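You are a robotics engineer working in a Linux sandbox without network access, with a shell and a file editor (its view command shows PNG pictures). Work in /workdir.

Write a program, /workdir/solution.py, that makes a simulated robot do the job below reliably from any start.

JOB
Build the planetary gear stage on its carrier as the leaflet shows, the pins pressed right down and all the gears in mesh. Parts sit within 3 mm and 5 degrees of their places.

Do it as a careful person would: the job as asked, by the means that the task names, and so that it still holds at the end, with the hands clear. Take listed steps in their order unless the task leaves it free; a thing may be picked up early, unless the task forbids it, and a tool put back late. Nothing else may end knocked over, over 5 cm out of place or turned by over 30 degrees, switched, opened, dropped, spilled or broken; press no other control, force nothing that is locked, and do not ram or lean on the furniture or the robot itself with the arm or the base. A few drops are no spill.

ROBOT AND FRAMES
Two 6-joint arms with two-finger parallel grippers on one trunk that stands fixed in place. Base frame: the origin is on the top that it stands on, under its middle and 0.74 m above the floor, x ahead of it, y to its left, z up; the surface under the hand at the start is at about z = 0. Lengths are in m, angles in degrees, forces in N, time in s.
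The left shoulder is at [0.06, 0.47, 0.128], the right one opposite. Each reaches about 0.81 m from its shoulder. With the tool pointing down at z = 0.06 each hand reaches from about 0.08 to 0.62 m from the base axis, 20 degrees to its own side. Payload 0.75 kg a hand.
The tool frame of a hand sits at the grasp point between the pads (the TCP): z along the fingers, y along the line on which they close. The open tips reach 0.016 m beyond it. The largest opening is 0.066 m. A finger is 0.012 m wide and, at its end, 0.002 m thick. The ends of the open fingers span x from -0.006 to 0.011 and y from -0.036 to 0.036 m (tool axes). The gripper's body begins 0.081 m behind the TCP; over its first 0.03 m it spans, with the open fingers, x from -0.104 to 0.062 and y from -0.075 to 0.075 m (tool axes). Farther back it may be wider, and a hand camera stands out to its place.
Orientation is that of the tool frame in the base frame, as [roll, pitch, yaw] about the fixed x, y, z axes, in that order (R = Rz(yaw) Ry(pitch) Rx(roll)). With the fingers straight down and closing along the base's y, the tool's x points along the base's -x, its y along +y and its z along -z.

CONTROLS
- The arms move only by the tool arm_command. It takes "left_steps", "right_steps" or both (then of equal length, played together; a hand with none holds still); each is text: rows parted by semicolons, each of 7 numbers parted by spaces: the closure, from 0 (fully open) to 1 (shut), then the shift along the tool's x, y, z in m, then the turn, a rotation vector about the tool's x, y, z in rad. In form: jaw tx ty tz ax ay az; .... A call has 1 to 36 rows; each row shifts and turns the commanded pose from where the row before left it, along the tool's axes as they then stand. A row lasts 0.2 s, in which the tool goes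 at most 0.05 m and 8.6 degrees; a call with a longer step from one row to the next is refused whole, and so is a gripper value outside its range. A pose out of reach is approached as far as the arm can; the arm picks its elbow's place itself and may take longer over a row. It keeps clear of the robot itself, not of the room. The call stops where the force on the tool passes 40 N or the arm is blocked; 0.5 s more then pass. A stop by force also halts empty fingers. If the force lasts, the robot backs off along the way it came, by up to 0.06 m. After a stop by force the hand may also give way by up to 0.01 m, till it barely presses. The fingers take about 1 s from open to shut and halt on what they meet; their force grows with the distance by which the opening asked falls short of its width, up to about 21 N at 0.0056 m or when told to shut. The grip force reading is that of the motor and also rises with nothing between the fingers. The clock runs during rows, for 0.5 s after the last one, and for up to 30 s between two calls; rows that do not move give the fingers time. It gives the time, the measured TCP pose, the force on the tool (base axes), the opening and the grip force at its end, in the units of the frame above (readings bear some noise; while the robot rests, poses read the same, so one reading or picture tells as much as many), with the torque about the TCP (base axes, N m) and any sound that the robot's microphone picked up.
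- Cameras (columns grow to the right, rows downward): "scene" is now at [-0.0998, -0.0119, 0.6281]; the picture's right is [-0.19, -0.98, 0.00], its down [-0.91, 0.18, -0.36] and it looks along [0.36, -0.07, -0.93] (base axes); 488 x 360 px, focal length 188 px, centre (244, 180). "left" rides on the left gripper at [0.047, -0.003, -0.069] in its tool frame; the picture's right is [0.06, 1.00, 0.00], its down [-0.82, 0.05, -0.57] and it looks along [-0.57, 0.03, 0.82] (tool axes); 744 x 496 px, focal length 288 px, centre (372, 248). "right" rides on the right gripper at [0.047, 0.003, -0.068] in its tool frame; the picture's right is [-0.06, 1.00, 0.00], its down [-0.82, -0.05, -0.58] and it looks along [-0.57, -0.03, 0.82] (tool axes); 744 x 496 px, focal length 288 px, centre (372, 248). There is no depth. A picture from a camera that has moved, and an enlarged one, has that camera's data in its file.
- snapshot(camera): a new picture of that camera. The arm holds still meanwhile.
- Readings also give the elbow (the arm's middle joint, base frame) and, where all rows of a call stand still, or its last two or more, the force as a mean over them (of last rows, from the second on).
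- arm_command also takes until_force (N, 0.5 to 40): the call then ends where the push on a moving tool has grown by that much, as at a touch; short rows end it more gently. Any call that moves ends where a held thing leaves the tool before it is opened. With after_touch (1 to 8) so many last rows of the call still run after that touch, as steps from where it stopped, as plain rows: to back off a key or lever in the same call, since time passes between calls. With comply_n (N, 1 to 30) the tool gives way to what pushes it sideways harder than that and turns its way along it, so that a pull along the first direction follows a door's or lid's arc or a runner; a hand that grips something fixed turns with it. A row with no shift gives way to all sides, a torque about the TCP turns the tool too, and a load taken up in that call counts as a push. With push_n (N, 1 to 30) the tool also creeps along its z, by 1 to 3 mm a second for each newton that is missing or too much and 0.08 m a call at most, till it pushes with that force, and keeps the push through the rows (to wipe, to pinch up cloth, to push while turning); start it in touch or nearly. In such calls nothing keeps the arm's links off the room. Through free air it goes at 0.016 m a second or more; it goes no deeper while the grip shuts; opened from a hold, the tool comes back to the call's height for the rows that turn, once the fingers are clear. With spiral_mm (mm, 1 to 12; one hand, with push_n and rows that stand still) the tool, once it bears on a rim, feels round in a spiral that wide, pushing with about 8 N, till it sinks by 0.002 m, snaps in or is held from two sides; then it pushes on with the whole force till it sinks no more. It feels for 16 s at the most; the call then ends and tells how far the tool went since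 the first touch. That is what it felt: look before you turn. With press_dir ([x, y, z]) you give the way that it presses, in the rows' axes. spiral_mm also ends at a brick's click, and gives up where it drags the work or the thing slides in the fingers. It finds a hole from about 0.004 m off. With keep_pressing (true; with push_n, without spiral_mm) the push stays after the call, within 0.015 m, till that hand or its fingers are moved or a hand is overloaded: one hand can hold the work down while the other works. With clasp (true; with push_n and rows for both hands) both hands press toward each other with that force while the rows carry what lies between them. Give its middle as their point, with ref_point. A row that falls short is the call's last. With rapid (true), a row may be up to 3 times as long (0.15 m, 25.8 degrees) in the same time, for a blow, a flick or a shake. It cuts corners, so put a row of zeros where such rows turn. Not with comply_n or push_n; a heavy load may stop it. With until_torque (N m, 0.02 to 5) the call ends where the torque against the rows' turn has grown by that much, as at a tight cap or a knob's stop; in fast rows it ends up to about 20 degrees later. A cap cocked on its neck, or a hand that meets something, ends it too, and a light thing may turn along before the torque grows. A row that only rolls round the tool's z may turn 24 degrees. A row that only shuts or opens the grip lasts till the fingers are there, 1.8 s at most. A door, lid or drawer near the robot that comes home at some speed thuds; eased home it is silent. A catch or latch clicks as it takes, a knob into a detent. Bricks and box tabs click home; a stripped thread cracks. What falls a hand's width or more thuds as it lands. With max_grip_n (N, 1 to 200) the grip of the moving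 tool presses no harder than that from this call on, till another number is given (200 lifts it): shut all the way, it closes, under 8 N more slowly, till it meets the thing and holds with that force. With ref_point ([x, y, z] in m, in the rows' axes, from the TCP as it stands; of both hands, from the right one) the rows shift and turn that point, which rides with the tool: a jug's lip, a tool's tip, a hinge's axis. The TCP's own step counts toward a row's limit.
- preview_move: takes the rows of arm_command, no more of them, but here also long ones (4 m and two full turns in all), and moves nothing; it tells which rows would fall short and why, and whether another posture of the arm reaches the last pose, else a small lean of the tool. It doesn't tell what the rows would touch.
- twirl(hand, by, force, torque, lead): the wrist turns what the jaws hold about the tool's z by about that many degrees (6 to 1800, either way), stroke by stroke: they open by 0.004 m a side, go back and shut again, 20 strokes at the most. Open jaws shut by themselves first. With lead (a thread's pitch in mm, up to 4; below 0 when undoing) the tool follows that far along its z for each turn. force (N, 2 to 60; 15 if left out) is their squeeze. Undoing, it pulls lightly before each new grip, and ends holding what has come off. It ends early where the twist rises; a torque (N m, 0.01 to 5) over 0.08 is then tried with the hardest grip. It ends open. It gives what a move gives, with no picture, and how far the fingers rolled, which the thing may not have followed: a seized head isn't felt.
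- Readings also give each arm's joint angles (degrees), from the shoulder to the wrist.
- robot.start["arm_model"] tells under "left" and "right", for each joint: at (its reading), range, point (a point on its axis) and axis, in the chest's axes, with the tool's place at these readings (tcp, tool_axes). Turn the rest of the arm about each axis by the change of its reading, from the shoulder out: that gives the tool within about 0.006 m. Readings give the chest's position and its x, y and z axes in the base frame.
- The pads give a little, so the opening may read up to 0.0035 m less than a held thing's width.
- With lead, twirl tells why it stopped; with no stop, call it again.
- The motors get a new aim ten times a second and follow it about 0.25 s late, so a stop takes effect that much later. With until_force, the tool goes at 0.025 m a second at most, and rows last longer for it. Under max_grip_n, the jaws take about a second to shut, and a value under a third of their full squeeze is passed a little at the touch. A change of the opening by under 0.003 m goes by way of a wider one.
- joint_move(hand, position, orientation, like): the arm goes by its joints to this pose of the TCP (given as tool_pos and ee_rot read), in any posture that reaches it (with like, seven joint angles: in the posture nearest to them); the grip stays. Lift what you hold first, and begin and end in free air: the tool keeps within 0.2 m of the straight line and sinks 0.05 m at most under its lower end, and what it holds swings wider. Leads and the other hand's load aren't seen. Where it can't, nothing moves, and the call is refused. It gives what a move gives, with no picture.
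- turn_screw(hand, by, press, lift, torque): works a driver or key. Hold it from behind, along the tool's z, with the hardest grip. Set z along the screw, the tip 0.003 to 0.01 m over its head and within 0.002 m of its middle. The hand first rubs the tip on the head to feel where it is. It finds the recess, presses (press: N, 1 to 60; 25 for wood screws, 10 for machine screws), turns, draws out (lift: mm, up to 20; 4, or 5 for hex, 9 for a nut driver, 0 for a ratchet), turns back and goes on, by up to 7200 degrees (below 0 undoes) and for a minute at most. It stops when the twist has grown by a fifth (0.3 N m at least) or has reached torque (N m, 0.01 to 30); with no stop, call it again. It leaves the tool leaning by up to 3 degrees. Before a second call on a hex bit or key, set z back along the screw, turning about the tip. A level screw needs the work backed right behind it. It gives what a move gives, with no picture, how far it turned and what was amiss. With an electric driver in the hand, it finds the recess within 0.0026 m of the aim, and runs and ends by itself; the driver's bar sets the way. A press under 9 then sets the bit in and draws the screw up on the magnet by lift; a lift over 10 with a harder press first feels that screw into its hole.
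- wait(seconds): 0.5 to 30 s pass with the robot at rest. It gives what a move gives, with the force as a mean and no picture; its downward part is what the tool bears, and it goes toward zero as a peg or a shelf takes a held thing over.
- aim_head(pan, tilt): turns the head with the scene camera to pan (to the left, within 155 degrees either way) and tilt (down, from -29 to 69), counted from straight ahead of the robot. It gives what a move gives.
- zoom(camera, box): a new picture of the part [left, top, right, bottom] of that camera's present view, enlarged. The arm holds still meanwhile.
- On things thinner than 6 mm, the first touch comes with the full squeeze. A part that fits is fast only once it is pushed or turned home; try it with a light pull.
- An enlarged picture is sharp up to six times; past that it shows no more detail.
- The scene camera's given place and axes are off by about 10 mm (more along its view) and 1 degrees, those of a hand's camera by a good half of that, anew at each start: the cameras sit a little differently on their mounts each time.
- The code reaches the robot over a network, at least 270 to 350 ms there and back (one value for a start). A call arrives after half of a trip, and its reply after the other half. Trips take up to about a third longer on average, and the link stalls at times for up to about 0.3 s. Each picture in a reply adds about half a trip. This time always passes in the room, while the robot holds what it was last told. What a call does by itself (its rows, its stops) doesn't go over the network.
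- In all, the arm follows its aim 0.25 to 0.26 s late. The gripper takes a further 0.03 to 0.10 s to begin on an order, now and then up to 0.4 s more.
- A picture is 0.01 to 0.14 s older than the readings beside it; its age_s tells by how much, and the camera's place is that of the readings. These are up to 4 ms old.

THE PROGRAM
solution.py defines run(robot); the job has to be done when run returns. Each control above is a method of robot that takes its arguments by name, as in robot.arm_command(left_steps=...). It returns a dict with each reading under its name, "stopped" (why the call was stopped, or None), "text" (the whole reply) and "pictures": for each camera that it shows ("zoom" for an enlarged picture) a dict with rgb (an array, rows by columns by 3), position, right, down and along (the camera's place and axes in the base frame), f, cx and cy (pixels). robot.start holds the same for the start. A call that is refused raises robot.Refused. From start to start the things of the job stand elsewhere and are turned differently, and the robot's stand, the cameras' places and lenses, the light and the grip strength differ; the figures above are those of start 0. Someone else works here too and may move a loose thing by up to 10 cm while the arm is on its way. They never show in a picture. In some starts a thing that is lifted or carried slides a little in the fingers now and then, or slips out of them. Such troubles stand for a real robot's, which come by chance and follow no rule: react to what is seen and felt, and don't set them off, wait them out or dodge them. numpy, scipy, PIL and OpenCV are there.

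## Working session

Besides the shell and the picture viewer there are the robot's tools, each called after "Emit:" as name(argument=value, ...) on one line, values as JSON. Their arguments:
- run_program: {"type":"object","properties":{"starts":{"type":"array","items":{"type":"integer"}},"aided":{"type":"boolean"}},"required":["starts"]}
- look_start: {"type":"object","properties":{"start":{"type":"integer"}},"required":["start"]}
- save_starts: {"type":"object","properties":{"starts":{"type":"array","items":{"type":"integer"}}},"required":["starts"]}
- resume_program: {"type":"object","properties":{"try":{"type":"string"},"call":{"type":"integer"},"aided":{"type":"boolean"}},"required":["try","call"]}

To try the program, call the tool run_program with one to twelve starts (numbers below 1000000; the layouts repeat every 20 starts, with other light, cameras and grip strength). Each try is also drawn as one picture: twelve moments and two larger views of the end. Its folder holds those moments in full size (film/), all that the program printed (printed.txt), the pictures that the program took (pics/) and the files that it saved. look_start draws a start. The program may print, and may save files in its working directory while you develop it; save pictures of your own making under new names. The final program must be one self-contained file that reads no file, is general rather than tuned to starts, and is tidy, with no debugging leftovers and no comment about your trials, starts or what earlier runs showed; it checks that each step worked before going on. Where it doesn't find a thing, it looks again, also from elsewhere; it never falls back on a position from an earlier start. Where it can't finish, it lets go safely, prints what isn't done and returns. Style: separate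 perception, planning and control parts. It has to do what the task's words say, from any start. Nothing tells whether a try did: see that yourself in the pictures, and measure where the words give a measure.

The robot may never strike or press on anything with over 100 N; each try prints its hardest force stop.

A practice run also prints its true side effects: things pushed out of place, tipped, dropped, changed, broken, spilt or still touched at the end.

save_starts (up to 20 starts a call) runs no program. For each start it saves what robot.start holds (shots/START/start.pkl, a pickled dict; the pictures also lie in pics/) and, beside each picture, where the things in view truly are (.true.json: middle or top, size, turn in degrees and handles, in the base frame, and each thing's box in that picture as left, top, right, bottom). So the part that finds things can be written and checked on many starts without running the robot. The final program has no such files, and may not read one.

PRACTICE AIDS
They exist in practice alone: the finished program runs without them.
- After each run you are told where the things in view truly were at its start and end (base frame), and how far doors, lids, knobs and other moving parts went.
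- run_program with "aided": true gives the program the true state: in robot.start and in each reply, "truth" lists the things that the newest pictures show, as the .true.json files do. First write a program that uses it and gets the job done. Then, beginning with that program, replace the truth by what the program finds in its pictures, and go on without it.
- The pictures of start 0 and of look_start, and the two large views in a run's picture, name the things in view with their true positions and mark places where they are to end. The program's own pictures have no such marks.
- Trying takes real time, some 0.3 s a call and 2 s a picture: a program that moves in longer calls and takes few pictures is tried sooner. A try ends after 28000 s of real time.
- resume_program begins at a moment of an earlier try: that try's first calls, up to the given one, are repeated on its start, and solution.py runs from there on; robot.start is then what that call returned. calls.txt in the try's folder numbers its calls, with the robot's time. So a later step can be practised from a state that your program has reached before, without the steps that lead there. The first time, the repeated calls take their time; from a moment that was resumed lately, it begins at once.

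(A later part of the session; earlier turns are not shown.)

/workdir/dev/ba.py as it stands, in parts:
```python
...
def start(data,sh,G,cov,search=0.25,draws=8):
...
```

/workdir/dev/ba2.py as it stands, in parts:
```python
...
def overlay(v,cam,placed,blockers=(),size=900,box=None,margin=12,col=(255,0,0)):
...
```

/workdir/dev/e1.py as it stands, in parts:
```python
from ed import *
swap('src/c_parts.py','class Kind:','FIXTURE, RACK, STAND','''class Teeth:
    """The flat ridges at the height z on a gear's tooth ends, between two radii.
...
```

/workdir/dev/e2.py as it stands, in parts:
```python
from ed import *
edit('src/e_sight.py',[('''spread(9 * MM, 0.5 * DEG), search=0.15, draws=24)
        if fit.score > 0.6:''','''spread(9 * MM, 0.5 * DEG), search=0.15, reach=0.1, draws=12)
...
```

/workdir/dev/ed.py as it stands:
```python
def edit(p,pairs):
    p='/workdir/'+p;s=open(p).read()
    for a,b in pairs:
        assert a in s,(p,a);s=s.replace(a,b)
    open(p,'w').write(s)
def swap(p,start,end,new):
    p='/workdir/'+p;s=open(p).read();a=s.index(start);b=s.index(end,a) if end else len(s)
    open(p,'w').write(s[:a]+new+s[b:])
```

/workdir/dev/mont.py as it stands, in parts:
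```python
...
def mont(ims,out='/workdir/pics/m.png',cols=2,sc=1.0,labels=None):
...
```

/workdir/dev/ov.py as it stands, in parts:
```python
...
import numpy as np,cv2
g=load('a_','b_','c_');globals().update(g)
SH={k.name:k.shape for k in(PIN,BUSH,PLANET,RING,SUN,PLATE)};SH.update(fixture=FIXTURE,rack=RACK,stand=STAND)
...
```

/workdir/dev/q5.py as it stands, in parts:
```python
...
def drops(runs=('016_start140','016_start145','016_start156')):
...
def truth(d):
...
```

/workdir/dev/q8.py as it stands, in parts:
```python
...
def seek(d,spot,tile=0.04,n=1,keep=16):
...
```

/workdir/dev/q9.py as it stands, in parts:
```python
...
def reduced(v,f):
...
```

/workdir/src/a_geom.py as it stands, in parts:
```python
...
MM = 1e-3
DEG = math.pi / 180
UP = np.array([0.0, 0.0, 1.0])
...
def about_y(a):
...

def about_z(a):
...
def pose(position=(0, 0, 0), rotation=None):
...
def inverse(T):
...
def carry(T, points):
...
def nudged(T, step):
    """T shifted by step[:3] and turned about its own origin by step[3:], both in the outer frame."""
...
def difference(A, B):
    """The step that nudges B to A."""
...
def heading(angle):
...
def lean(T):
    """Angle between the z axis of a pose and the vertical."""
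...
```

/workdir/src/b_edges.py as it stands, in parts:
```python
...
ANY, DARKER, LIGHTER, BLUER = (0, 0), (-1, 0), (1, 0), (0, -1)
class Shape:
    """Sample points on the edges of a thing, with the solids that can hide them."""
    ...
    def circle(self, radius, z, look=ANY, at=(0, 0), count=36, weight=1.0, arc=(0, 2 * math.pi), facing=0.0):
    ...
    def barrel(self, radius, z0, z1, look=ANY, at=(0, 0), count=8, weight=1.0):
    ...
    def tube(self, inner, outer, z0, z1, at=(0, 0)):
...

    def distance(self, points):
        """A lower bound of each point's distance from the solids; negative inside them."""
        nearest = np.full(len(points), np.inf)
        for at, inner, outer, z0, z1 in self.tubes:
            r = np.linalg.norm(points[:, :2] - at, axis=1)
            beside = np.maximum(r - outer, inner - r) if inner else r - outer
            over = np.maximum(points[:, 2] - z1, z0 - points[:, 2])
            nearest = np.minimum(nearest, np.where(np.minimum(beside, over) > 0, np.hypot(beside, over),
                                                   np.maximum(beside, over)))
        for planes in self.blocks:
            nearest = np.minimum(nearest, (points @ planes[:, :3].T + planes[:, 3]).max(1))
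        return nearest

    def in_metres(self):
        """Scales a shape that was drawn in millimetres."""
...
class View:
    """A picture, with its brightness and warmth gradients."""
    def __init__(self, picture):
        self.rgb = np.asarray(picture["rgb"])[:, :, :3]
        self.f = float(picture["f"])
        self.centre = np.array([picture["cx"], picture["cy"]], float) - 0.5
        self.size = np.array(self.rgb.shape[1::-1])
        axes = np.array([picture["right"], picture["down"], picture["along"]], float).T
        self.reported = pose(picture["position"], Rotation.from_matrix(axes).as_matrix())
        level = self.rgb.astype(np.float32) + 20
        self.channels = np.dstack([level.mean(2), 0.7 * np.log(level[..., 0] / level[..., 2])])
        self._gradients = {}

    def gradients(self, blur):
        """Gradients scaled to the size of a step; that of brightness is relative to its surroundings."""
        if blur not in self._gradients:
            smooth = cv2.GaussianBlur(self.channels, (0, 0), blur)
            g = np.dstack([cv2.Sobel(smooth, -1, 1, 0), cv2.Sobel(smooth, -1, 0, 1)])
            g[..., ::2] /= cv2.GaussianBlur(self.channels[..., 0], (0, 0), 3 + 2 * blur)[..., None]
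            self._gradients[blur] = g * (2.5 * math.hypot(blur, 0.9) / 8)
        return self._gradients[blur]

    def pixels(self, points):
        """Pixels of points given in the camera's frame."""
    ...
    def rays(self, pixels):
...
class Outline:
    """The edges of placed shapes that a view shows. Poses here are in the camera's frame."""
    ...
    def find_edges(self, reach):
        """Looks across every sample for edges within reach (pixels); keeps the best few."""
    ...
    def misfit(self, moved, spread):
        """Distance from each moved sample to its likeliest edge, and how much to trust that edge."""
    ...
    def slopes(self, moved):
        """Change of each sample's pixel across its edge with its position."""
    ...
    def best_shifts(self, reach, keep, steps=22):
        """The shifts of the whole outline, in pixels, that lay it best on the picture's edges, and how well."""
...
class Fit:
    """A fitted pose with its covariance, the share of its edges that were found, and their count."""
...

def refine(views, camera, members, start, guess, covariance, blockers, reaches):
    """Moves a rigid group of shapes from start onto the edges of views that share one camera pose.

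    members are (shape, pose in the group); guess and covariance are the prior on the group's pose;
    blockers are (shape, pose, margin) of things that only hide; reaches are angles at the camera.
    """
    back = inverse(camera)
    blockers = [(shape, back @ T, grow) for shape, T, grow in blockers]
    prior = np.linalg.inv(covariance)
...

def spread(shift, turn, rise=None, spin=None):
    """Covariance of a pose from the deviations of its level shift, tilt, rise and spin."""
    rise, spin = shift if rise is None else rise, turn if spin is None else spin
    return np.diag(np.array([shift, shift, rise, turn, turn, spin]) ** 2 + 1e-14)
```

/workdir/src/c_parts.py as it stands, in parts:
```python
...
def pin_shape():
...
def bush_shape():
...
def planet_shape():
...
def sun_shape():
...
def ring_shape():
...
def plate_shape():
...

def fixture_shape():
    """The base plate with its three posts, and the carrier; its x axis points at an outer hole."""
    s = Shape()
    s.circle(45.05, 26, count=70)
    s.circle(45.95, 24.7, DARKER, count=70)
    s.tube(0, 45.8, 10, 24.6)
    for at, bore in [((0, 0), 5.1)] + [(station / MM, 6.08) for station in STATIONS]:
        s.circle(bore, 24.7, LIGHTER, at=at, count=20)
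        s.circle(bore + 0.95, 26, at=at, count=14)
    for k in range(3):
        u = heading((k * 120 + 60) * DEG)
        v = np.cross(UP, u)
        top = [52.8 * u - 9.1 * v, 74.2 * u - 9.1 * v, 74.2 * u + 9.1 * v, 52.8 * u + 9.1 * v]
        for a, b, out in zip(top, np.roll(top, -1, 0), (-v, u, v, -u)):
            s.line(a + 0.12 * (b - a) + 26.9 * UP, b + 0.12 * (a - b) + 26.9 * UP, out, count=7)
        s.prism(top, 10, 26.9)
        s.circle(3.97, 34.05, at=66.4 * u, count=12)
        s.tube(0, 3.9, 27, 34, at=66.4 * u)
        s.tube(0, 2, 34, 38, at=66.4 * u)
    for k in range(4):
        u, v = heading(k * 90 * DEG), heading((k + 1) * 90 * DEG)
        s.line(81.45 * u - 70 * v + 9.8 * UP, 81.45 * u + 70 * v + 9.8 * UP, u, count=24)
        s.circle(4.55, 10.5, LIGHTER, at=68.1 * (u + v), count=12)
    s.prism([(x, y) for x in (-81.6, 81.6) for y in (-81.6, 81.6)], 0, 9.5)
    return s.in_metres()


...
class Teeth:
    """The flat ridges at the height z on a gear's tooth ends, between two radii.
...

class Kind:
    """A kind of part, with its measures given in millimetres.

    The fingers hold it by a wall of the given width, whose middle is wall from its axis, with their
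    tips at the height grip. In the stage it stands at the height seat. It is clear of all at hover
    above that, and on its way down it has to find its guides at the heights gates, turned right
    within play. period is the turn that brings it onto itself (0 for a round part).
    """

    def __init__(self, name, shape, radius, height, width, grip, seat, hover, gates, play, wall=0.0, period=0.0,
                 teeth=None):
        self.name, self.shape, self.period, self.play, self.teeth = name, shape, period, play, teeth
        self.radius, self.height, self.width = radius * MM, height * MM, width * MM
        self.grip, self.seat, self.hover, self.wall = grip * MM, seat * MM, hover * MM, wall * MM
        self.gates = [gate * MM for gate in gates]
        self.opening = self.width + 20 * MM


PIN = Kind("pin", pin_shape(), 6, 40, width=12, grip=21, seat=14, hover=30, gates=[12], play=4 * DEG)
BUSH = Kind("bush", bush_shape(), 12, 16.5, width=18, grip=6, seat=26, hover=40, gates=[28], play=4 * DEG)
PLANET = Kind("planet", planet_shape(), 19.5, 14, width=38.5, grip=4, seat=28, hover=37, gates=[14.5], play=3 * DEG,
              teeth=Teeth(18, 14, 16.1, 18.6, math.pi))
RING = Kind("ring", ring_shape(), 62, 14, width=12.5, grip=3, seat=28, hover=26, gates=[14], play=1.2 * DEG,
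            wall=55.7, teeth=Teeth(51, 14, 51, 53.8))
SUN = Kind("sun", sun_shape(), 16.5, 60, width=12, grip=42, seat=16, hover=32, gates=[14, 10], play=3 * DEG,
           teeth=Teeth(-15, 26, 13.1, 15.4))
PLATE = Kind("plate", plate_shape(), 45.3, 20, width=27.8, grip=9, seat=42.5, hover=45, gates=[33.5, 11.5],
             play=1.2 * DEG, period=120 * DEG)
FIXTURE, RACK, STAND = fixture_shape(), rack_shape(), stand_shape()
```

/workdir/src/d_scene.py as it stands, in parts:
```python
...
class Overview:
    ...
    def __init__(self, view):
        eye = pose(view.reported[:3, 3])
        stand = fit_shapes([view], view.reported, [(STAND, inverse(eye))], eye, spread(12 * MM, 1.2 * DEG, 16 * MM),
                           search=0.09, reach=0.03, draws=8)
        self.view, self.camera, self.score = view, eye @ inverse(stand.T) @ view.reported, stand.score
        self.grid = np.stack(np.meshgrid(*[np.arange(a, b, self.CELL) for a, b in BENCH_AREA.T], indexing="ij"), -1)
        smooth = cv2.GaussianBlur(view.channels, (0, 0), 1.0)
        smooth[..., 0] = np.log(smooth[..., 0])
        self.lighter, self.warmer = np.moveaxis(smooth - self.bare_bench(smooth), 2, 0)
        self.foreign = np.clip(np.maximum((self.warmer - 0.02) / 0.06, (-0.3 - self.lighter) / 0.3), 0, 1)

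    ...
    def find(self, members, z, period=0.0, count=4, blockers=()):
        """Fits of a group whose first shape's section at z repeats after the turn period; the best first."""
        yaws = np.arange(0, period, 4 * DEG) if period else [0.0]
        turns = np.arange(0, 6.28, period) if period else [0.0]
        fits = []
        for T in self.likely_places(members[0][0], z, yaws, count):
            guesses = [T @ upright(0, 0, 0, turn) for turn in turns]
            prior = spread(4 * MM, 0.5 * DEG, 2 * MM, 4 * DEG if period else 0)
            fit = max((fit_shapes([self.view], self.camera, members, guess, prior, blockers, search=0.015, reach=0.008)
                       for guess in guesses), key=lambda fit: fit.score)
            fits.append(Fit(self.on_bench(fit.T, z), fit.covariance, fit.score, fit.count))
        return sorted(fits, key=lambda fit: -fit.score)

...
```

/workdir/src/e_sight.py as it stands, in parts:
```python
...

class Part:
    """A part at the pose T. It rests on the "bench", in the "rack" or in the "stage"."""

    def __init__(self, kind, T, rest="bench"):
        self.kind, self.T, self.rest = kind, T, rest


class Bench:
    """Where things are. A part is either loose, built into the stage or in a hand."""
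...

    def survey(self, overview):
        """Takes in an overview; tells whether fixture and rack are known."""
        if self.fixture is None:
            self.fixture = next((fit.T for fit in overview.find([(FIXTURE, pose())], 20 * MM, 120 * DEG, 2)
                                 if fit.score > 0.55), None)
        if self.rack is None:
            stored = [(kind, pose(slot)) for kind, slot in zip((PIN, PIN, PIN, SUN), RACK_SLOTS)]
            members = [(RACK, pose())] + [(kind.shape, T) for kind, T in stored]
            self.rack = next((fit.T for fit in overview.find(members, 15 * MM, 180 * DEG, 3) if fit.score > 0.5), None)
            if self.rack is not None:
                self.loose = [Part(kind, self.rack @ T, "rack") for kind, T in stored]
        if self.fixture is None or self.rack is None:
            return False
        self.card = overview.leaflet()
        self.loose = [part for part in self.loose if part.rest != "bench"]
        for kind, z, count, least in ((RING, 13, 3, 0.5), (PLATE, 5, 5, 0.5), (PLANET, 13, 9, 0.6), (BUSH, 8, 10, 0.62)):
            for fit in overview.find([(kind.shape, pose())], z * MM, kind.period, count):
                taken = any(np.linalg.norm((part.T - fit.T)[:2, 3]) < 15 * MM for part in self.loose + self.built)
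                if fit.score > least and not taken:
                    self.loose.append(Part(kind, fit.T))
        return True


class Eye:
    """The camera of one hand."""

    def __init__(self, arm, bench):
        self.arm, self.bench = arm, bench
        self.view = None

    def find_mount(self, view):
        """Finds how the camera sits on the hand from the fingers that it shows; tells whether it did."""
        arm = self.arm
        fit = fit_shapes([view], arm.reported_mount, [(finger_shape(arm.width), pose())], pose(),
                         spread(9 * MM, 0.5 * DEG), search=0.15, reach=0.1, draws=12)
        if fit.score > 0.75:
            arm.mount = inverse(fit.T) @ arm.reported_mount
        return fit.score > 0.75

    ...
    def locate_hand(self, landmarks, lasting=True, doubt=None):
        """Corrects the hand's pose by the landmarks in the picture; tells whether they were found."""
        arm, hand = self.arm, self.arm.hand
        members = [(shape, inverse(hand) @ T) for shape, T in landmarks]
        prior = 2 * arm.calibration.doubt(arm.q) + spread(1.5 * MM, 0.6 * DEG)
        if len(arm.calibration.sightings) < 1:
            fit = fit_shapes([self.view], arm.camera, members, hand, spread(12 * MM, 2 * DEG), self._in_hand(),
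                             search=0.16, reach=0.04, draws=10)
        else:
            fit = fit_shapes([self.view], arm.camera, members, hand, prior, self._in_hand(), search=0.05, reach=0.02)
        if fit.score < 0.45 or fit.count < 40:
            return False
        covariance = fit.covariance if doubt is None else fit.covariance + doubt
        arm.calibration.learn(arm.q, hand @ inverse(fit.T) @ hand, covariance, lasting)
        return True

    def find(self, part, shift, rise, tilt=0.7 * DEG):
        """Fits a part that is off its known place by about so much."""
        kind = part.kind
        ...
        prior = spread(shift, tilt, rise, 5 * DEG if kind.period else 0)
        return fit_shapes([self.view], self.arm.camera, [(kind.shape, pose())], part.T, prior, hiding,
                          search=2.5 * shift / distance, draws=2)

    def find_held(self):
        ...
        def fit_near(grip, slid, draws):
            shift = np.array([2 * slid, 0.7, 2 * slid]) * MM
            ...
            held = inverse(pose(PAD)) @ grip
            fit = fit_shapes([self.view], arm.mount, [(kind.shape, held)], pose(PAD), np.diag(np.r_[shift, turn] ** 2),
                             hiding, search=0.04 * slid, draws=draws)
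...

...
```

View /workdir/pics/m.png

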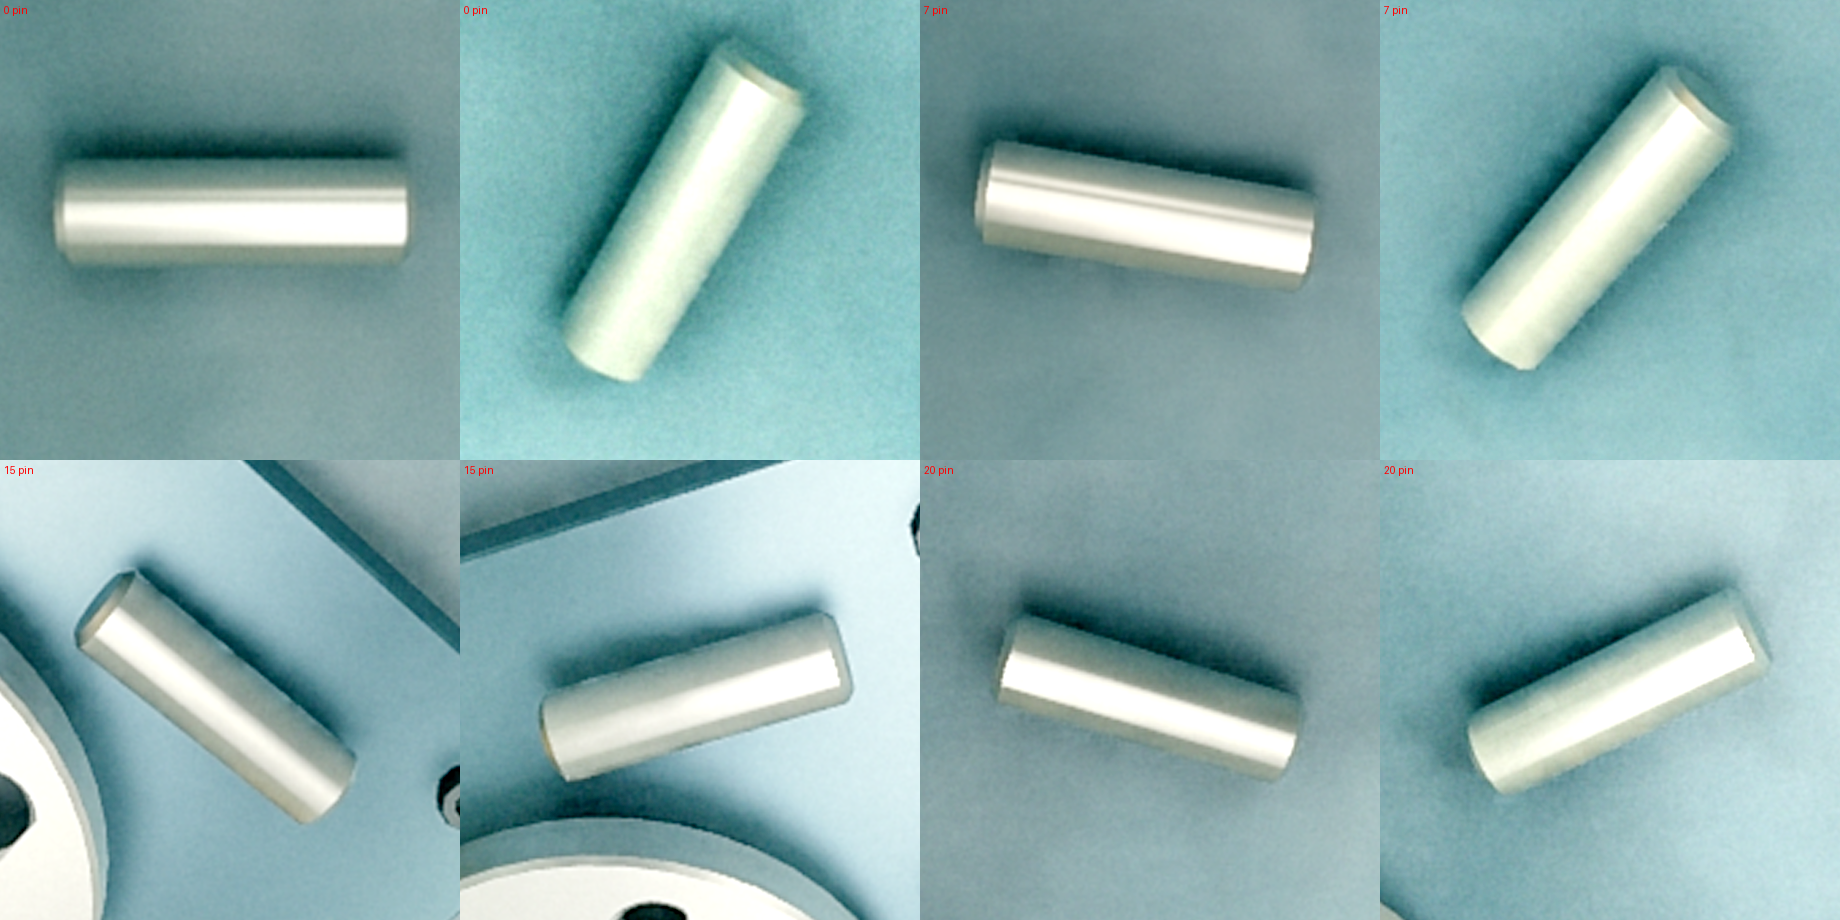

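```bash
cd /workdir/dev; cp -r ../src /tmp/src_before_recovery; cat > /tmp/e.py <<'EOF'
from ed import *
swap('src/b_edges.py','def refine(','def spread(','''def outline_in(view, camera, members, T, blockers):
    back = inverse(camera)
    return Outline(view, [(shape, back @ T @ P) for shape, P in members],
                   [(shape, back @ P, grow) for shape, P, grow in blockers])


def refine(sights, members, start, guess, covariance, blockers, reaches):
    """Moves a rigid group of shapes from start onto the edges in sights, which are (view, camera pose).

    members are (shape, pose in the group); guess and covariance are the prior on the group's pose;
    blockers are (shape, pose, margin) of things that only hide; reaches are angles at the camera.
    """
    prior = np.linalg.inv(covariance)
    T = start
    for reach in reaches:
        outlines = [(outline_in(view, camera, members, T, blockers), camera) for view, camera in sights]
        if min(len(o) for o, _ in outlines) < 10:
            return Fit(guess, covariance)
        for o, _ in outlines:
            o.find_edges(max(reach * o.view.f, 2.5))
        undo = inverse(T)
        for share in (0.7, 0.5, 0.35, 0.25, 0.25):
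            information, pull = prior.copy(), prior @ difference(guess, T)
            for o, camera in outlines:
                width = max(share * reach * o.view.f, 0.8)
                moved = carry(inverse(camera) @ T @ undo @ camera, o.points)
                gap, trust = o.misfit(moved, width)
                slope = o.slopes(moved) @ camera[:3, :3].T
                rows = np.c_[slope, np.cross(carry(camera, moved) - T[:3, 3], slope)]
                weighted = rows.T * (trust * o.weights / width ** 2)
                information += weighted @ rows
                pull += weighted @ gap
            T = nudged(T, np.linalg.solve(information, pull))
    scores = []
    for o, camera in outlines:
        trust = o.misfit(carry(inverse(camera) @ T @ undo @ camera, o.points), max(2.0, o.view.f / 300))[1]
        scores.append(np.average(trust, weights=o.weights))
    return Fit(T, np.linalg.inv(information), min(scores), min(o.weights.sum() for o, _ in outlines))


def shifted_starts(view, camera, members, start, covariance, blockers, search, keep):
    """Poses near start whose outlines, shifted across the view by up to search, match it best."""
    outline = outline_in(view, camera, members, start, blockers)
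    if len(outline) < 10:
        return []
    slope = outline.slopes(outline.points) @ camera[:3, :3].T
    rows = np.c_[slope, np.cross(carry(camera, outline.points) - start[:3, 3], slope)]
    gain = np.linalg.solve(np.linalg.inv(covariance) + rows.T @ rows / 100, rows.T / 100)
    return [nudged(start, gain @ (outline.normals @ shift)) for shift in outline.best_shifts(search * view.f, keep)[0]]


def fit_shapes(sights, members, guess, covariance, blockers=(), search=0.0, reach=0.02, draws=0):
    """The best refinement from the guess, from so many draws of the prior, and from shifts of these."""
    reaches = [r for r in (reach, reach / 2, reach / 4) if r > 0.006] + [0.005, 0.004]
    steps = np.random.default_rng(0).standard_normal((draws // 2, 6)) @ np.linalg.cholesky(covariance).T
    starts = [guess] + [nudged(guess, sign * step) for step in steps for sign in (1, -1)]
    if search:
        starts = [guess] + [T for start in starts for T in shifted_starts(
            *sights[0], members, start, covariance, blockers, search, 2 if draws else 4)]
    fits = [refine(sights, members, start, guess, covariance, blockers, reaches) for start in starts]
    most = max(max(fit.count for fit in fits), 1)
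    return max(fits, key=lambda fit: fit.score * math.sqrt(fit.count / most))


''')
edit('src/b_edges.py',[
("""        self.rgb = np.asarray(picture["rgb"])[:, :, :3]
""","""        self.picture, self.rgb = picture, np.ascontiguousarray(picture["rgb"][:, :, :3])
"""),
("""    def gradients(self, blur):""",'''    def reduced(self, f):
        """The same view at a focal length of no more than f."""
        s = min(f / self.f, 1)
        return View(dict(self.picture, rgb=cv2.resize(self.rgb, None, fx=s, fy=s, interpolation=cv2.INTER_AREA),
                         **{key: self.picture[key] * s for key in ("f", "cx", "cy")}))

    def gradients(self, blur):'''),
])
edit('src/d_scene.py',[
("fit_shapes([view], view.reported, ","fit_shapes([(view, view.reported)], "),
("fit_shapes([self.view], self.camera, ","fit_shapes([(self.view, self.camera)], "),
])
edit('src/e_sight.py',[
("fit_shapes([view], arm.reported_mount, ","fit_shapes([(view, arm.reported_mount)], "),
("fit_shapes([self.view], arm.camera, ","fit_shapes([(self.view, arm.camera)], "),
("fit_shapes([self.view], self.arm.camera, ","fit_shapes([(self.view, self.arm.camera)], "),
("fit_shapes([self.view], arm.mount, ","fit_shapes([(self.view, arm.mount)], "),
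])
edit('src/c_parts.py',[
("def fixture_shape():",'''def lying_pin_shape():
    """Lying steel mirrors the bench at its sides: what shows is a warm band, narrower than the part."""
    s = Shape()
    s.barrel(5, 2, 38, BLUER, count=18)
    s.circle(4.6, 39.7, BLUER, count=24, facing=3)
    s.circle(4.6, 0.3, BLUER, count=24, facing=-3)
    s.tube(0, 5, 0.3, 39.7)
    return s.in_metres()


def lying_bush_shape():
    s = Shape()
    s.barrel(9, 3, 15.5, BLUER, count=10)
    s.circle(8.5, 16.4, BLUER, count=28, facing=3)
    s.circle(11.8, 0.1, BLUER, count=40, facing=-3)
    s.circle(12, 1.6, count=40)
    s.circle(6.2, 0, count=16)
    s.circle(6.65, 16.5, count=16)
    s.tube(6.1, 9, 0, 15.8)
    s.tube(6.1, 12, 0, 1.6)
    return s.in_metres()


def lying_sun_shape():
    s = Shape()
    s.barrel(5, 28, 58, BLUER, count=16)
    s.barrel(15.9, 14, 24, BLUER, count=6)
    s.barrel(4.2, 1.5, 11, BLUER, count=5)
    s.circle(4.8, 59.2, BLUER, count=20, facing=3)
    s.circle(4.2, 0.6, BLUER, count=12, facing=-3)
    s.circle(15, 25, count=30)
    s.circle(15, 13, count=30)
    s.tube(0, 5, 26, 59.2)
    s.tube(0, 15.1, 13, 25)
    s.tube(0, 4.2, 0.6, 12)
    return s.in_metres()


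def fixture_shape():'''),
])
swap('src/c_parts.py','class Kind:','FIXTURE, RACK, STAND','''class Kind:
    """A kind of part, with its measures given in millimetres.

    The fingers hold it by a wall of the given width, whose middle is wall from its axis, with their
    tips at the height grip. In the stage it stands at the height seat. It is clear of all at hover
    above that, and on its way down it has to find its guides at the heights gates, turned right
    within play. period is the turn that brings it onto itself (0 for a round part). After a fall
    it may rest at about one of its leans (in degrees), and has the shape lying if it has toppled.
    """

    def __init__(self, name, shape, radius, height, width, grip, seat, hover, gates, play, leans, lying=None,
                 wall=0.0, period=0.0, teeth=None):
        self.name, self.shape, self.lying = name, shape, lying
        self.period, self.play, self.teeth = period, play, teeth
        self.radius, self.height, self.width = radius * MM, height * MM, width * MM
        self.grip, self.seat, self.hover, self.wall = grip * MM, seat * MM, hover * MM, wall * MM
        self.gates, self.leans = np.array(gates) * MM, np.array(leans) * DEG
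        self.opening = self.width + 20 * MM
        self.middle = pose(UP * self.height / 2)

    def shape_at(self, T):
        return self.lying if self.lying and lean(T) > 35 * DEG else self.shape

    def resting_poses(self):
        """Poses of its middle for the ways in which it can rest on the origin."""
        for angle in self.leans:
            rise = max(outer * math.sin(angle) + (self.height / 2 - z) * math.cos(angle)
                       for _, _, outer, *ends in self.shape.tubes for z in ends)
            ways = np.linspace(0, 2 * math.pi, max(round(32 * math.sin(angle)), 1), endpoint=False)
            for way, spin in itertools.product(ways, np.arange(0, self.period, 12 * DEG) if self.period else [0]):
                yield pose(UP * rise, about_z(way) @ about_y(angle) @ about_z(spin - way))


PIN = Kind("pin", pin_shape(), 6, 40, width=12, grip=21, seat=14, hover=30, gates=[12], play=4 * DEG,
           leans=[0, 90], lying=lying_pin_shape())
BUSH = Kind("bush", bush_shape(), 12, 16.5, width=18, grip=6, seat=26, hover=40, gates=[28], play=4 * DEG,
            leans=[0, 25, 60, 102], lying=lying_bush_shape())
PLANET = Kind("planet", planet_shape(), 19.5, 14, width=38.5, grip=4, seat=28, hover=37, gates=[14.5], play=3 * DEG,
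              leans=[0, 18, 36], teeth=Teeth(18, 14, 16.1, 18.6, math.pi))
RING = Kind("ring", ring_shape(), 62, 14, width=12.5, grip=3, seat=28, hover=26, gates=[14], play=1.2 * DEG,
            leans=[0, 10, 20], wall=55.7, teeth=Teeth(51, 14, 51, 53.8))
SUN = Kind("sun", sun_shape(), 16.5, 60, width=12, grip=42, seat=16, hover=32, gates=[14, 10], play=3 * DEG,
           leans=[0, 45, 80, 107], lying=lying_sun_shape(), teeth=Teeth(-15, 26, 13.1, 15.4))
PLATE = Kind("plate", plate_shape(), 45.3, 20, width=27.8, grip=9, seat=42.5, hover=45, gates=[33.5, 11.5],
             play=1.2 * DEG, leans=[0, 13], period=120 * DEG)
''')
edit('src/e_sight.py',[
("class Eye:",'''def seek(kind, spot, sights, bench):
    """The best fit of a part that has fallen near a spot, on the bench or on other things, in any pose."""
    sights = [(view.reduced(np.linalg.norm(camera[:3, 3] - spot) / COARSE), camera) for view, camera in sights]
    view, camera = sights[0]
    things, lift = bench.things(), inverse(kind.middle)
    floors = [z for z in np.arange(0, 0.06, 12 * MM)
              if not z or bench.distance([spot + UP * (z - 4 * MM)]) < max(0.7 * kind.radius, 20 * MM)]
    guesses = []
    for z, resting in itertools.product(floors, kind.resting_poses()):
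        T = pose(spot + UP * z) @ resting
        outline, middle = outline_in(view, camera, [(kind.shape_at(T), lift)], T, ()), (inverse(camera) @ T)[:3, 3]
        if len(outline) > 30:
            for shift, score in zip(*outline.best_shifts(SPOT_RADIUS * view.f / middle[2], 2, 12)):
                ray = camera[:3, :3] @ view.rays(view.pixels(middle) + shift)[0]
                guesses.append((score, pose(camera[:3, 3] + ray * (T[2, 3] - camera[2, 3]) / ray[2], T[:3, :3])))
    best, tried = Fit(None), []
    for _, T in sorted(guesses, key=lambda guess: -guess[0]):
        shape = kind.shape_at(T)
        alike = [np.linalg.norm((T - P)[:3, 3]) for P in tried if kind.shape_at(P) is shape]
        if len(alike) < 14 and sum(gap < 10 * MM for gap in alike) < 4 and bench.has_room(kind, T @ lift):
            tried.append(T)
            fit = fit_shapes(sights, [(shape, lift)], T, spread(4 * MM, 6 * DEG, 6 * MM),
                             [(solid, P, -3 * MM) for solid, P in things], reach=0.04, draws=2)
            if fit.score > best.score and fit.count > 45 and bench.has_room(kind, fit.T @ lift):
                best = Fit(fit.T @ lift, fit.covariance, fit.score, fit.count)
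    return best


class Eye:'''),
("""    def survey(self, overview):""",'''    def distance(self, points):
        """How near the points come to any thing."""
        return min(shape.distance(carry(inverse(T), points)).min() for shape, T in self.things())

    def has_room(self, kind, T):
        """Whether a part could be at T without being in the bench top or in another thing."""
        rim = [kind.wall * heading(a) for a in np.arange(0, 360, 30) * DEG]
        core = carry(T @ kind.middle, rim if kind.wall else np.outer([-0.3, 0, 0.3], UP * kind.height))
        twins = [part.T for part in self.loose + self.built if part.kind is kind]
        return (core[:, 2].min() > -2 * MM and self.distance(core) > -3 * MM
                and all(np.linalg.norm(((T - P) @ kind.middle)[:3, 3]) > kind.radius for P in twins))

    def survey(self, overview):'''),
("class Part:","""COARSE = 0.8 * MM           # the size of a pixel at which the soft outlines of fallen parts show best
SPOT_RADIUS = 24 * MM       # how far round a spot a fallen part is sought


class Part:"""),
])
EOF
PYTHONPATH=. python3 /tmp/e.py
sed -i "s/g=load('a_','b_','c_');/g=load('a_','b_','c_','d_','e_');/" ov.py
cat > q10.py <<'EOF'
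from q5 import *
K={k.name:k for k in(PIN,BUSH,PLANET,RING,SUN,PLATE)}
def bench_of(d):
    b=Bench();b.fixture,b.rack=d['fixture'],d['rack'];b.card.__dict__.update(d['card']);b.loose=[Part(K[n],T,r) for n,T,r in d['loose']];return b
if __name__=='__main__':
  ims=[];lab=[];rng=np.random.default_rng(0);half=int(sys.argv[1])
  for k,ds in enumerate(drops()):
    if k%2!=half or (len(sys.argv)>2 and ds[0]['kind'] not in sys.argv[2]): continue
    c=truth(ds[1]);kind=K[ds[0]['kind']];c0=np.array(c[0]['centre']);b=bench_of(ds[1]);S=[(d['v'],d['camera']) for d in ds[1:]];t0=time.time()
    f=seek(kind,c0*[1,1,0]+np.r_[rng.uniform(-.012,.012,2),0],S,b);t1=time.time()-t0
    line='%d %s %d: %.2f n%d '%(k,kind.name,c[0]['tilt'],f.score,f.count)
    if f.T is not None:
        line+='%s lean %.0f %.1fs'%((((f.T@kind.middle)[:3,3]-c0)*1e3).round(1),lean(f.T)/DEG,t1)
    neg=[seek(kind,c0*[1,1,0]+heading(a)*(0.05+kind.radius*0.5),S,b) for a in np.arange(4)*1.57]
    print(line,'| neg',[('%.2f'%x.score,round(lean(x.T)/DEG),round(np.linalg.norm((x.T@kind.middle)[:3,3]-c0)*1e3)) for x in neg if x.T is not None],flush=True)
EOF
python3 q10.py 0 > a.txt & python3 q10.py 1 > b.txt; wait; cat a.txt b.txt | sort -k2,2
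```

```text
1 bush 0: 0.84 n163 [-0.  -0.6 -1.4] lean 0 3.2s | neg [('0.21', 58, 58), ('0.27', 33, 39), ('0.29', 62, 55), ('0.27', 94, 83)]
16 bush 102: 0.69 n114 [-1.4 -0.7 -0.5] lean 102 9.0s | neg [('0.31', 102, 61), ('0.34', 38, 85), ('0.32', 30, 48), ('0.26', 104, 34)]
17 bush 102: 0.67 n110 [-1.4 -2.1  0.5] lean 102 3.5s | neg [('0.10', 105, 43), ('0.19', 99, 45), ('0.02', 58, 29)]
8 bush 0: 0.81 n164 [-0.7 -0.  -0.5] lean 0 5.9s | neg [('0.26', 115, 75), ('0.20', 36, 16), ('0.22', 43, 20), ('0.40', 22, 91)]
9 bush 0: 0.82 n163 [-0.6 -0.1 -1.1] lean 1 5.2s | neg [('0.26', 116, 74), ('0.17', 34, 17), ('0.81', 0, 40), ('0.35', 98, 88)]
0 pin 90: 0.45 n64 [-0.8 -1.1 -0. ] lean 92 3.1s | neg [('0.08', 91, 28), ('0.00', 1, 58), ('0.27', 3, 62), ('0.01', 7, 36)]
12 pin 0: 0.54 n86 [-0.9  0.1 -0.7] lean 2 1.5s | neg [('0.10', 6, 40), ('0.33', 3, 77), ('0.36', 5, 49), ('0.35', 5, 42)]
15 pin 90: 0.51 n71 [-0.1 -1.4  0.8] lean 93 3.6s | neg [('0.22', 5, 33), ('0.19', 6, 26), ('0.31', 8, 70), ('0.27', 3, 57)]
20 pin 90: 0.47 n72 [ 0.4 -1.6  0.1] lean 91 2.1s | neg [('0.41', 5, 72), ('0.12', 4, 72), ('0.22', 3, 70), ('0.39', 5, 69)]
4 pin 90: 0.48 n66 [-0.9 -0.5 -0.3] lean 93 1.8s | neg [('0.25', 11, 77), ('0.01', 1, 59), ('0.25', 9, 75), ('0.02', 4, 31)]
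7 pin 90: 0.49 n70 [ 0.1 -2.3  2.9] lean 81 2.6s | neg [('0.08', 89, 28), ('0.01', 1, 61), ('0.30', 9, 73), ('0.01', 2, 29)]
11 planet 31: 0.65 n120 [-1.   0.8 -0.4] lean 31 2.3s | neg [('0.06', 2, 39), ('0.31', 44, 67), ('0.34', 48, 51)]
19 planet 0: 0.80 n125 [ 2.5 -1.4  1.3] lean 2 2.1s | neg [('0.01', 35, 89), ('0.38', 47, 70), ('0.33', 22, 55), ('0.28', 2, 77)]
3 planet 0: 0.78 n125 [-0.1 -0.4  0.1] lean 1 2.5s | neg [('0.38', 33, 27), ('0.50', 47, 101), ('0.15', 38, 27), ('0.10', 39, 33)]
13 plate 10: 0.60 n272 [-8.   0.7 -2.5] lean 11 6.4s | neg [('0.16', 16, 47), ('0.19', 14, 42), ('0.19', 9, 88), ('0.26', 25, 89)]
21 plate 0: 0.67 n272 [ 3.5  6.2 -1.2] lean 0 5.9s | neg [('0.09', 10, 50), ('0.11', 22, 60), ('0.26', 18, 53), ('0.12', 11, 53)]
5 plate 0: 0.74 n272 [-7.8 -4.3 -1.7] lean 0 6.2s | neg [('0.20', 11, 58), ('0.15', 9, 43), ('0.16', 5, 65), ('0.28', 12, 73)]
14 ring 0: 0.58 n204 [ 0.2 -0.4 -2.1] lean 1 1.7s | neg [('0.13', 20, 101), ('0.12', 19, 107), ('0.11', 9, 66), ('0.15', 26, 98)]
22 ring 18: 0.63 n180 [-1.3 -0.6 -1.2] lean 18 3.0s | neg [('0.15', 25, 62), ('0.18', 24, 92), ('0.19', 18, 81), ('0.18', 21, 81)]
6 ring 11: 0.47 n185 [-0.1 -1.8 -0.4] lean 10 3.2s | neg [('0.16', 25, 100), ('0.18', 18, 110), ('0.15', 22, 77), ('0.18', 21, 96)]
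10 sun 107: 0.39 n118 [-0.9 -2.4  0.9] lean 112 4.9s | neg [('0.25', 104, 24), ('0.18', 114, 33), ('0.09', 66, 34), ('0.25', 7, 55)]
18 sun 107: 0.47 n118 [-0.1  0.2  2.4] lean 108 2.3s | neg [('0.18', 39, 85), ('0.31', 41, 78), ('0.14', 105, 24), ('0.17', 49, 93)]
2 sun 45: 0.22 n100 [-26.6   3.5   1.4] lean 2 3.2s | neg [('0.09', 107, 30), ('0.09', 75, 73), ('0.26', 2, 58), ('0.11', 82, 26)]
```

```bash
cd /workdir/dev; cat > q11.py <<'EOF'
from q10 import *
def sunx(r=5,extra=0,gl=BLUER):
    s = Shape()
    s.barrel(r, 28, 58, BLUER, count=16)
    s.barrel(15.9, 14, 24, BLUER, count=6)
    s.barrel(4.2, 1.5, 11, BLUER, count=5)
    s.circle(4.8, 59.2, BLUER, count=20, facing=3)
    s.circle(4.2, 0.6, BLUER, count=12, facing=-3)
    if extra&1: s.circle(15, 25, count=30);s.circle(15, 13, count=30)
    if extra&2: s.circle(12.4, 26, count=24)
    if extra&4: s.circle(15.3, 13.5, BLUER, count=30,facing=-1)
    s.tube(0, r, 26, 59.2)
    s.tube(0, 15.1, 13, 25)
    s.tube(0, 4.2, 0.6, 12)
    return s.in_metres()
ims=[]
for k,ds in enumerate(drops()):
    if k not in(2,10,18): continue
    c=truth(ds[1]);c0=np.array(c[0]['centre']);b=bench_of(ds[1]);az,l={2:(-2,45),10:(-137,107),18:(83,107)}[k]
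    T=pose(c0,about_z(az*DEG)@about_y(l*DEG));S=[(d['v'].reduced(np.linalg.norm(d['camera'][:3,3]-c0)/COARSE),d['camera']) for d in ds[1:]]
    print(k,b.has_room(SUN,T@inverse(SUN.middle)),b.distance([c0]))
    for nm,sh in [('std',SUN.shape)]+[(e,sunx(5,e)) for e in(0,1,2,4,6)]:
        f=fit_shapes(S,[(sh,inverse(SUN.middle))],T,spread(4*MM,6*DEG,6*MM),[(s,P,-3*MM) for s,P in b.things()],reach=0.04,draws=2)
        print('  ',nm,'%.2f n%d'%(f.score,f.count),((f.T[:3,3]-c0)*1e3).round(1),'%.0f'%(lean(f.T)/DEG))
        if nm==1: ims+=[overlay(v,cam,[(sh,f.T@inverse(SUN.middle))],size=400,margin=10) for v,cam in S]
mont(ims,cols=6)
EOF
python3 q11.py
```

```text
2 True 0.03232007216796724
   std 0.21 n101 [-2.1  0.8 -9.5] 49
   0 0.20 n70 [-1.   0.1  3. ] 46
   1 0.18 n113 [-1.5  0.   2.6] 48
   2 0.18 n95 [-2.2  0.   1.9] 50
   4 0.18 n87 [-1.5  0.1  2.5] 48
   6 0.17 n108 [-2.1 -0.   2. ] 50
10 True 0.023546728000000017
   std 0.43 n97 [-0.6 -2.6  1.2] 109
   0 0.36 n72 [-0.9 -3.   3.5] 112
   1 0.40 n118 [-1.  -2.4  0.9] 112
   2 0.42 n96 [-0.8 -3.2  3.7] 112
   4 0.31 n88 [-0.8 -2.9  3.7] 111
   6 0.37 n112 [-0.8 -3.2  4. ] 112
18 True 0.053584897566105176
   std 0.39 n96 [-0.4 -2.8 -3.3] 109
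   0 0.47 n73 [0.  0.1 2.4] 108
   1 0.48 n120 [0.  0.4 2.6] 109
   2 0.48 n97 [ 0.  -0.5  2.5] 109
   4 0.43 n90 [-0.1 -0.4  2.5] 107
   6 0.44 n114 [-0.  -0.5  2.6] 109
```

View /workdir/pics/m.png

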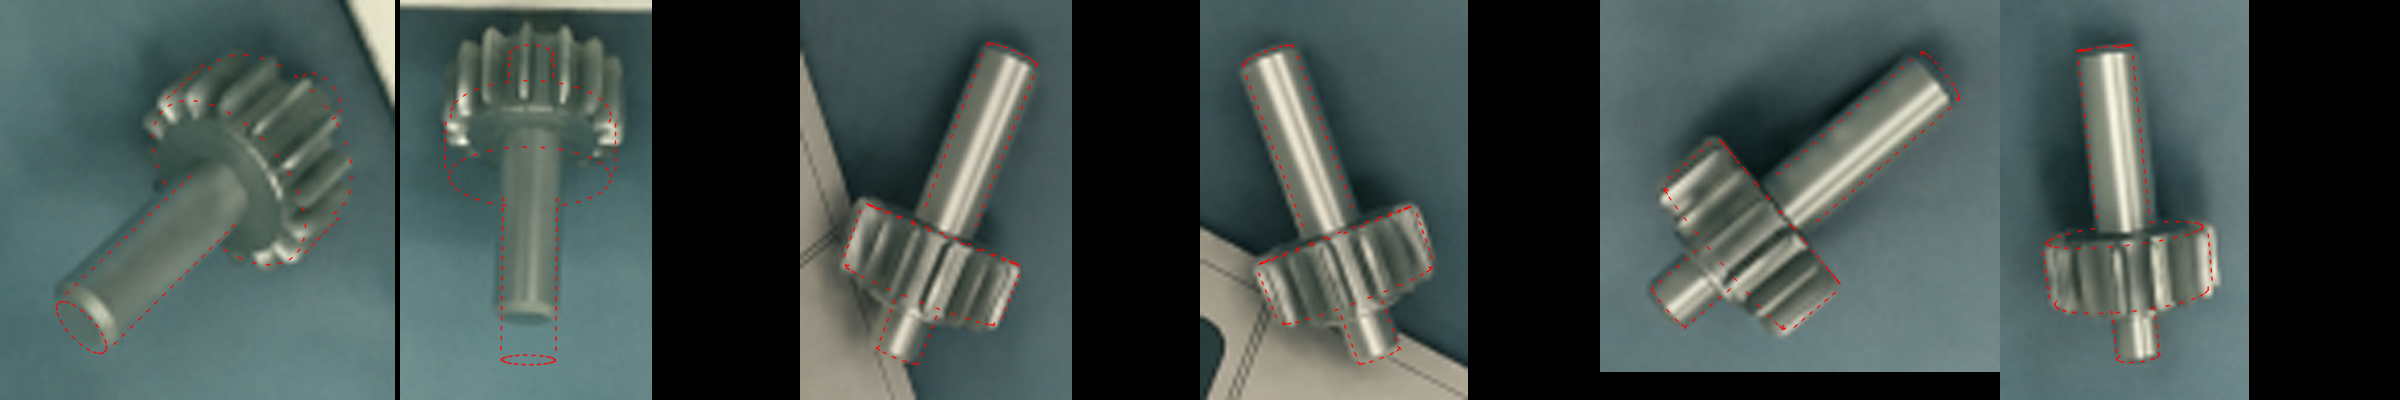

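```bash
cd /workdir/dev; python3 - <<'EOF'
from q5 import *
ds=list(drops())[2]
for d in ds:
    T=d['truth'];T=T.get('things',[]) if isinstance(T,dict) else T
    print([(t['name'][:8],t['centre'],t.get('tilt'),t['yaw']) for t in T if 'sun' in t['name'] or 'leaflet' in t['name']],d['camera'][:3,3]*1e3)
EOF
grep -B8 -A3 "DROP sun" ../runs/016_start140/log.txt | sed 's/array//g; s/  */ /g' | cut -c1-200 | tail -12
```

```text
[('sun gear', [0.269, -0.332, 0.024], 44, -82.0), ('gear sta', [0.467, -0.004, 0.133], 0, -85.0)] [ 189.58 -327.63  210.22]
[('sun gear', [0.263, -0.332, 0.024], 45, -82.0), ('gear sta', [0.467, -0.004, 0.133], 0, -85.0)] [ 236.69 -390.76  191.36]
[('sun gear', [0.255, -0.332, 0.024], 44, -82.0), ('gear sta', [0.467, -0.004, 0.133], 0, -85.0)] [ 191.82 -333.67  192.2 ]
 156.7 c72 p26 STOPPED practice drop: the held thing left the tool
 158.5 c73 p26 set_fingers -> 66.0 -> 66.1
 158.5 c73 p26 LOST sun [ 245.12 -273.33 55.92]
 160.6 c74 p26 travel -> ('right', ([ 3.85, 3.66, 4.22, 0.63, -0.78, -0.04]), 'q', ([ 45., -24., 128., 5., 75., -0.]))
 160.6 c75 p27 DROP sun [('sun gear shaft', [0.269, -0.332, 0.024], 44, [-0.012, 0.059])]
 163.5 c76 p27 travel -> ('right', ([ 1.86, 2.56, 1.13, 0.28, -0.29, 0.05]), 'q', ([ 27., -23., 131., 5., 71., -34.]))
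 163.5 c77 p28 DROP sun [('sun gear shaft', [0.263, -0.332, 0.024], 45, [-0.012, 0.059])]
 167.9 c78 p28 travel -> ('right', ([-1.14, 0.68, 1.78, 0.31, -0.15, 0.24]), 'q', ([ 36., -25., 133., 5., 72., 34.]))
 167.9 c79 p29 DROP sun [('sun gear shaft', [0.255, -0.332, 0.024], 44, [-0.012, 0.059])]
 167.9 c79 p29 pick ('right', 'planet', ([ -22.64, -288.86, 0. ]), 'tilt 0')
 170.2 c80 p29 set_fingers -> 58.5 -> 58.0
 176.4 c81 p29 travel -> ('right', ([ 0.09, 1.1 , -0.58, 0.01, -0.06, 0.24]), 'q', ([113., -23., 142., 5., 60., 3.]))
```

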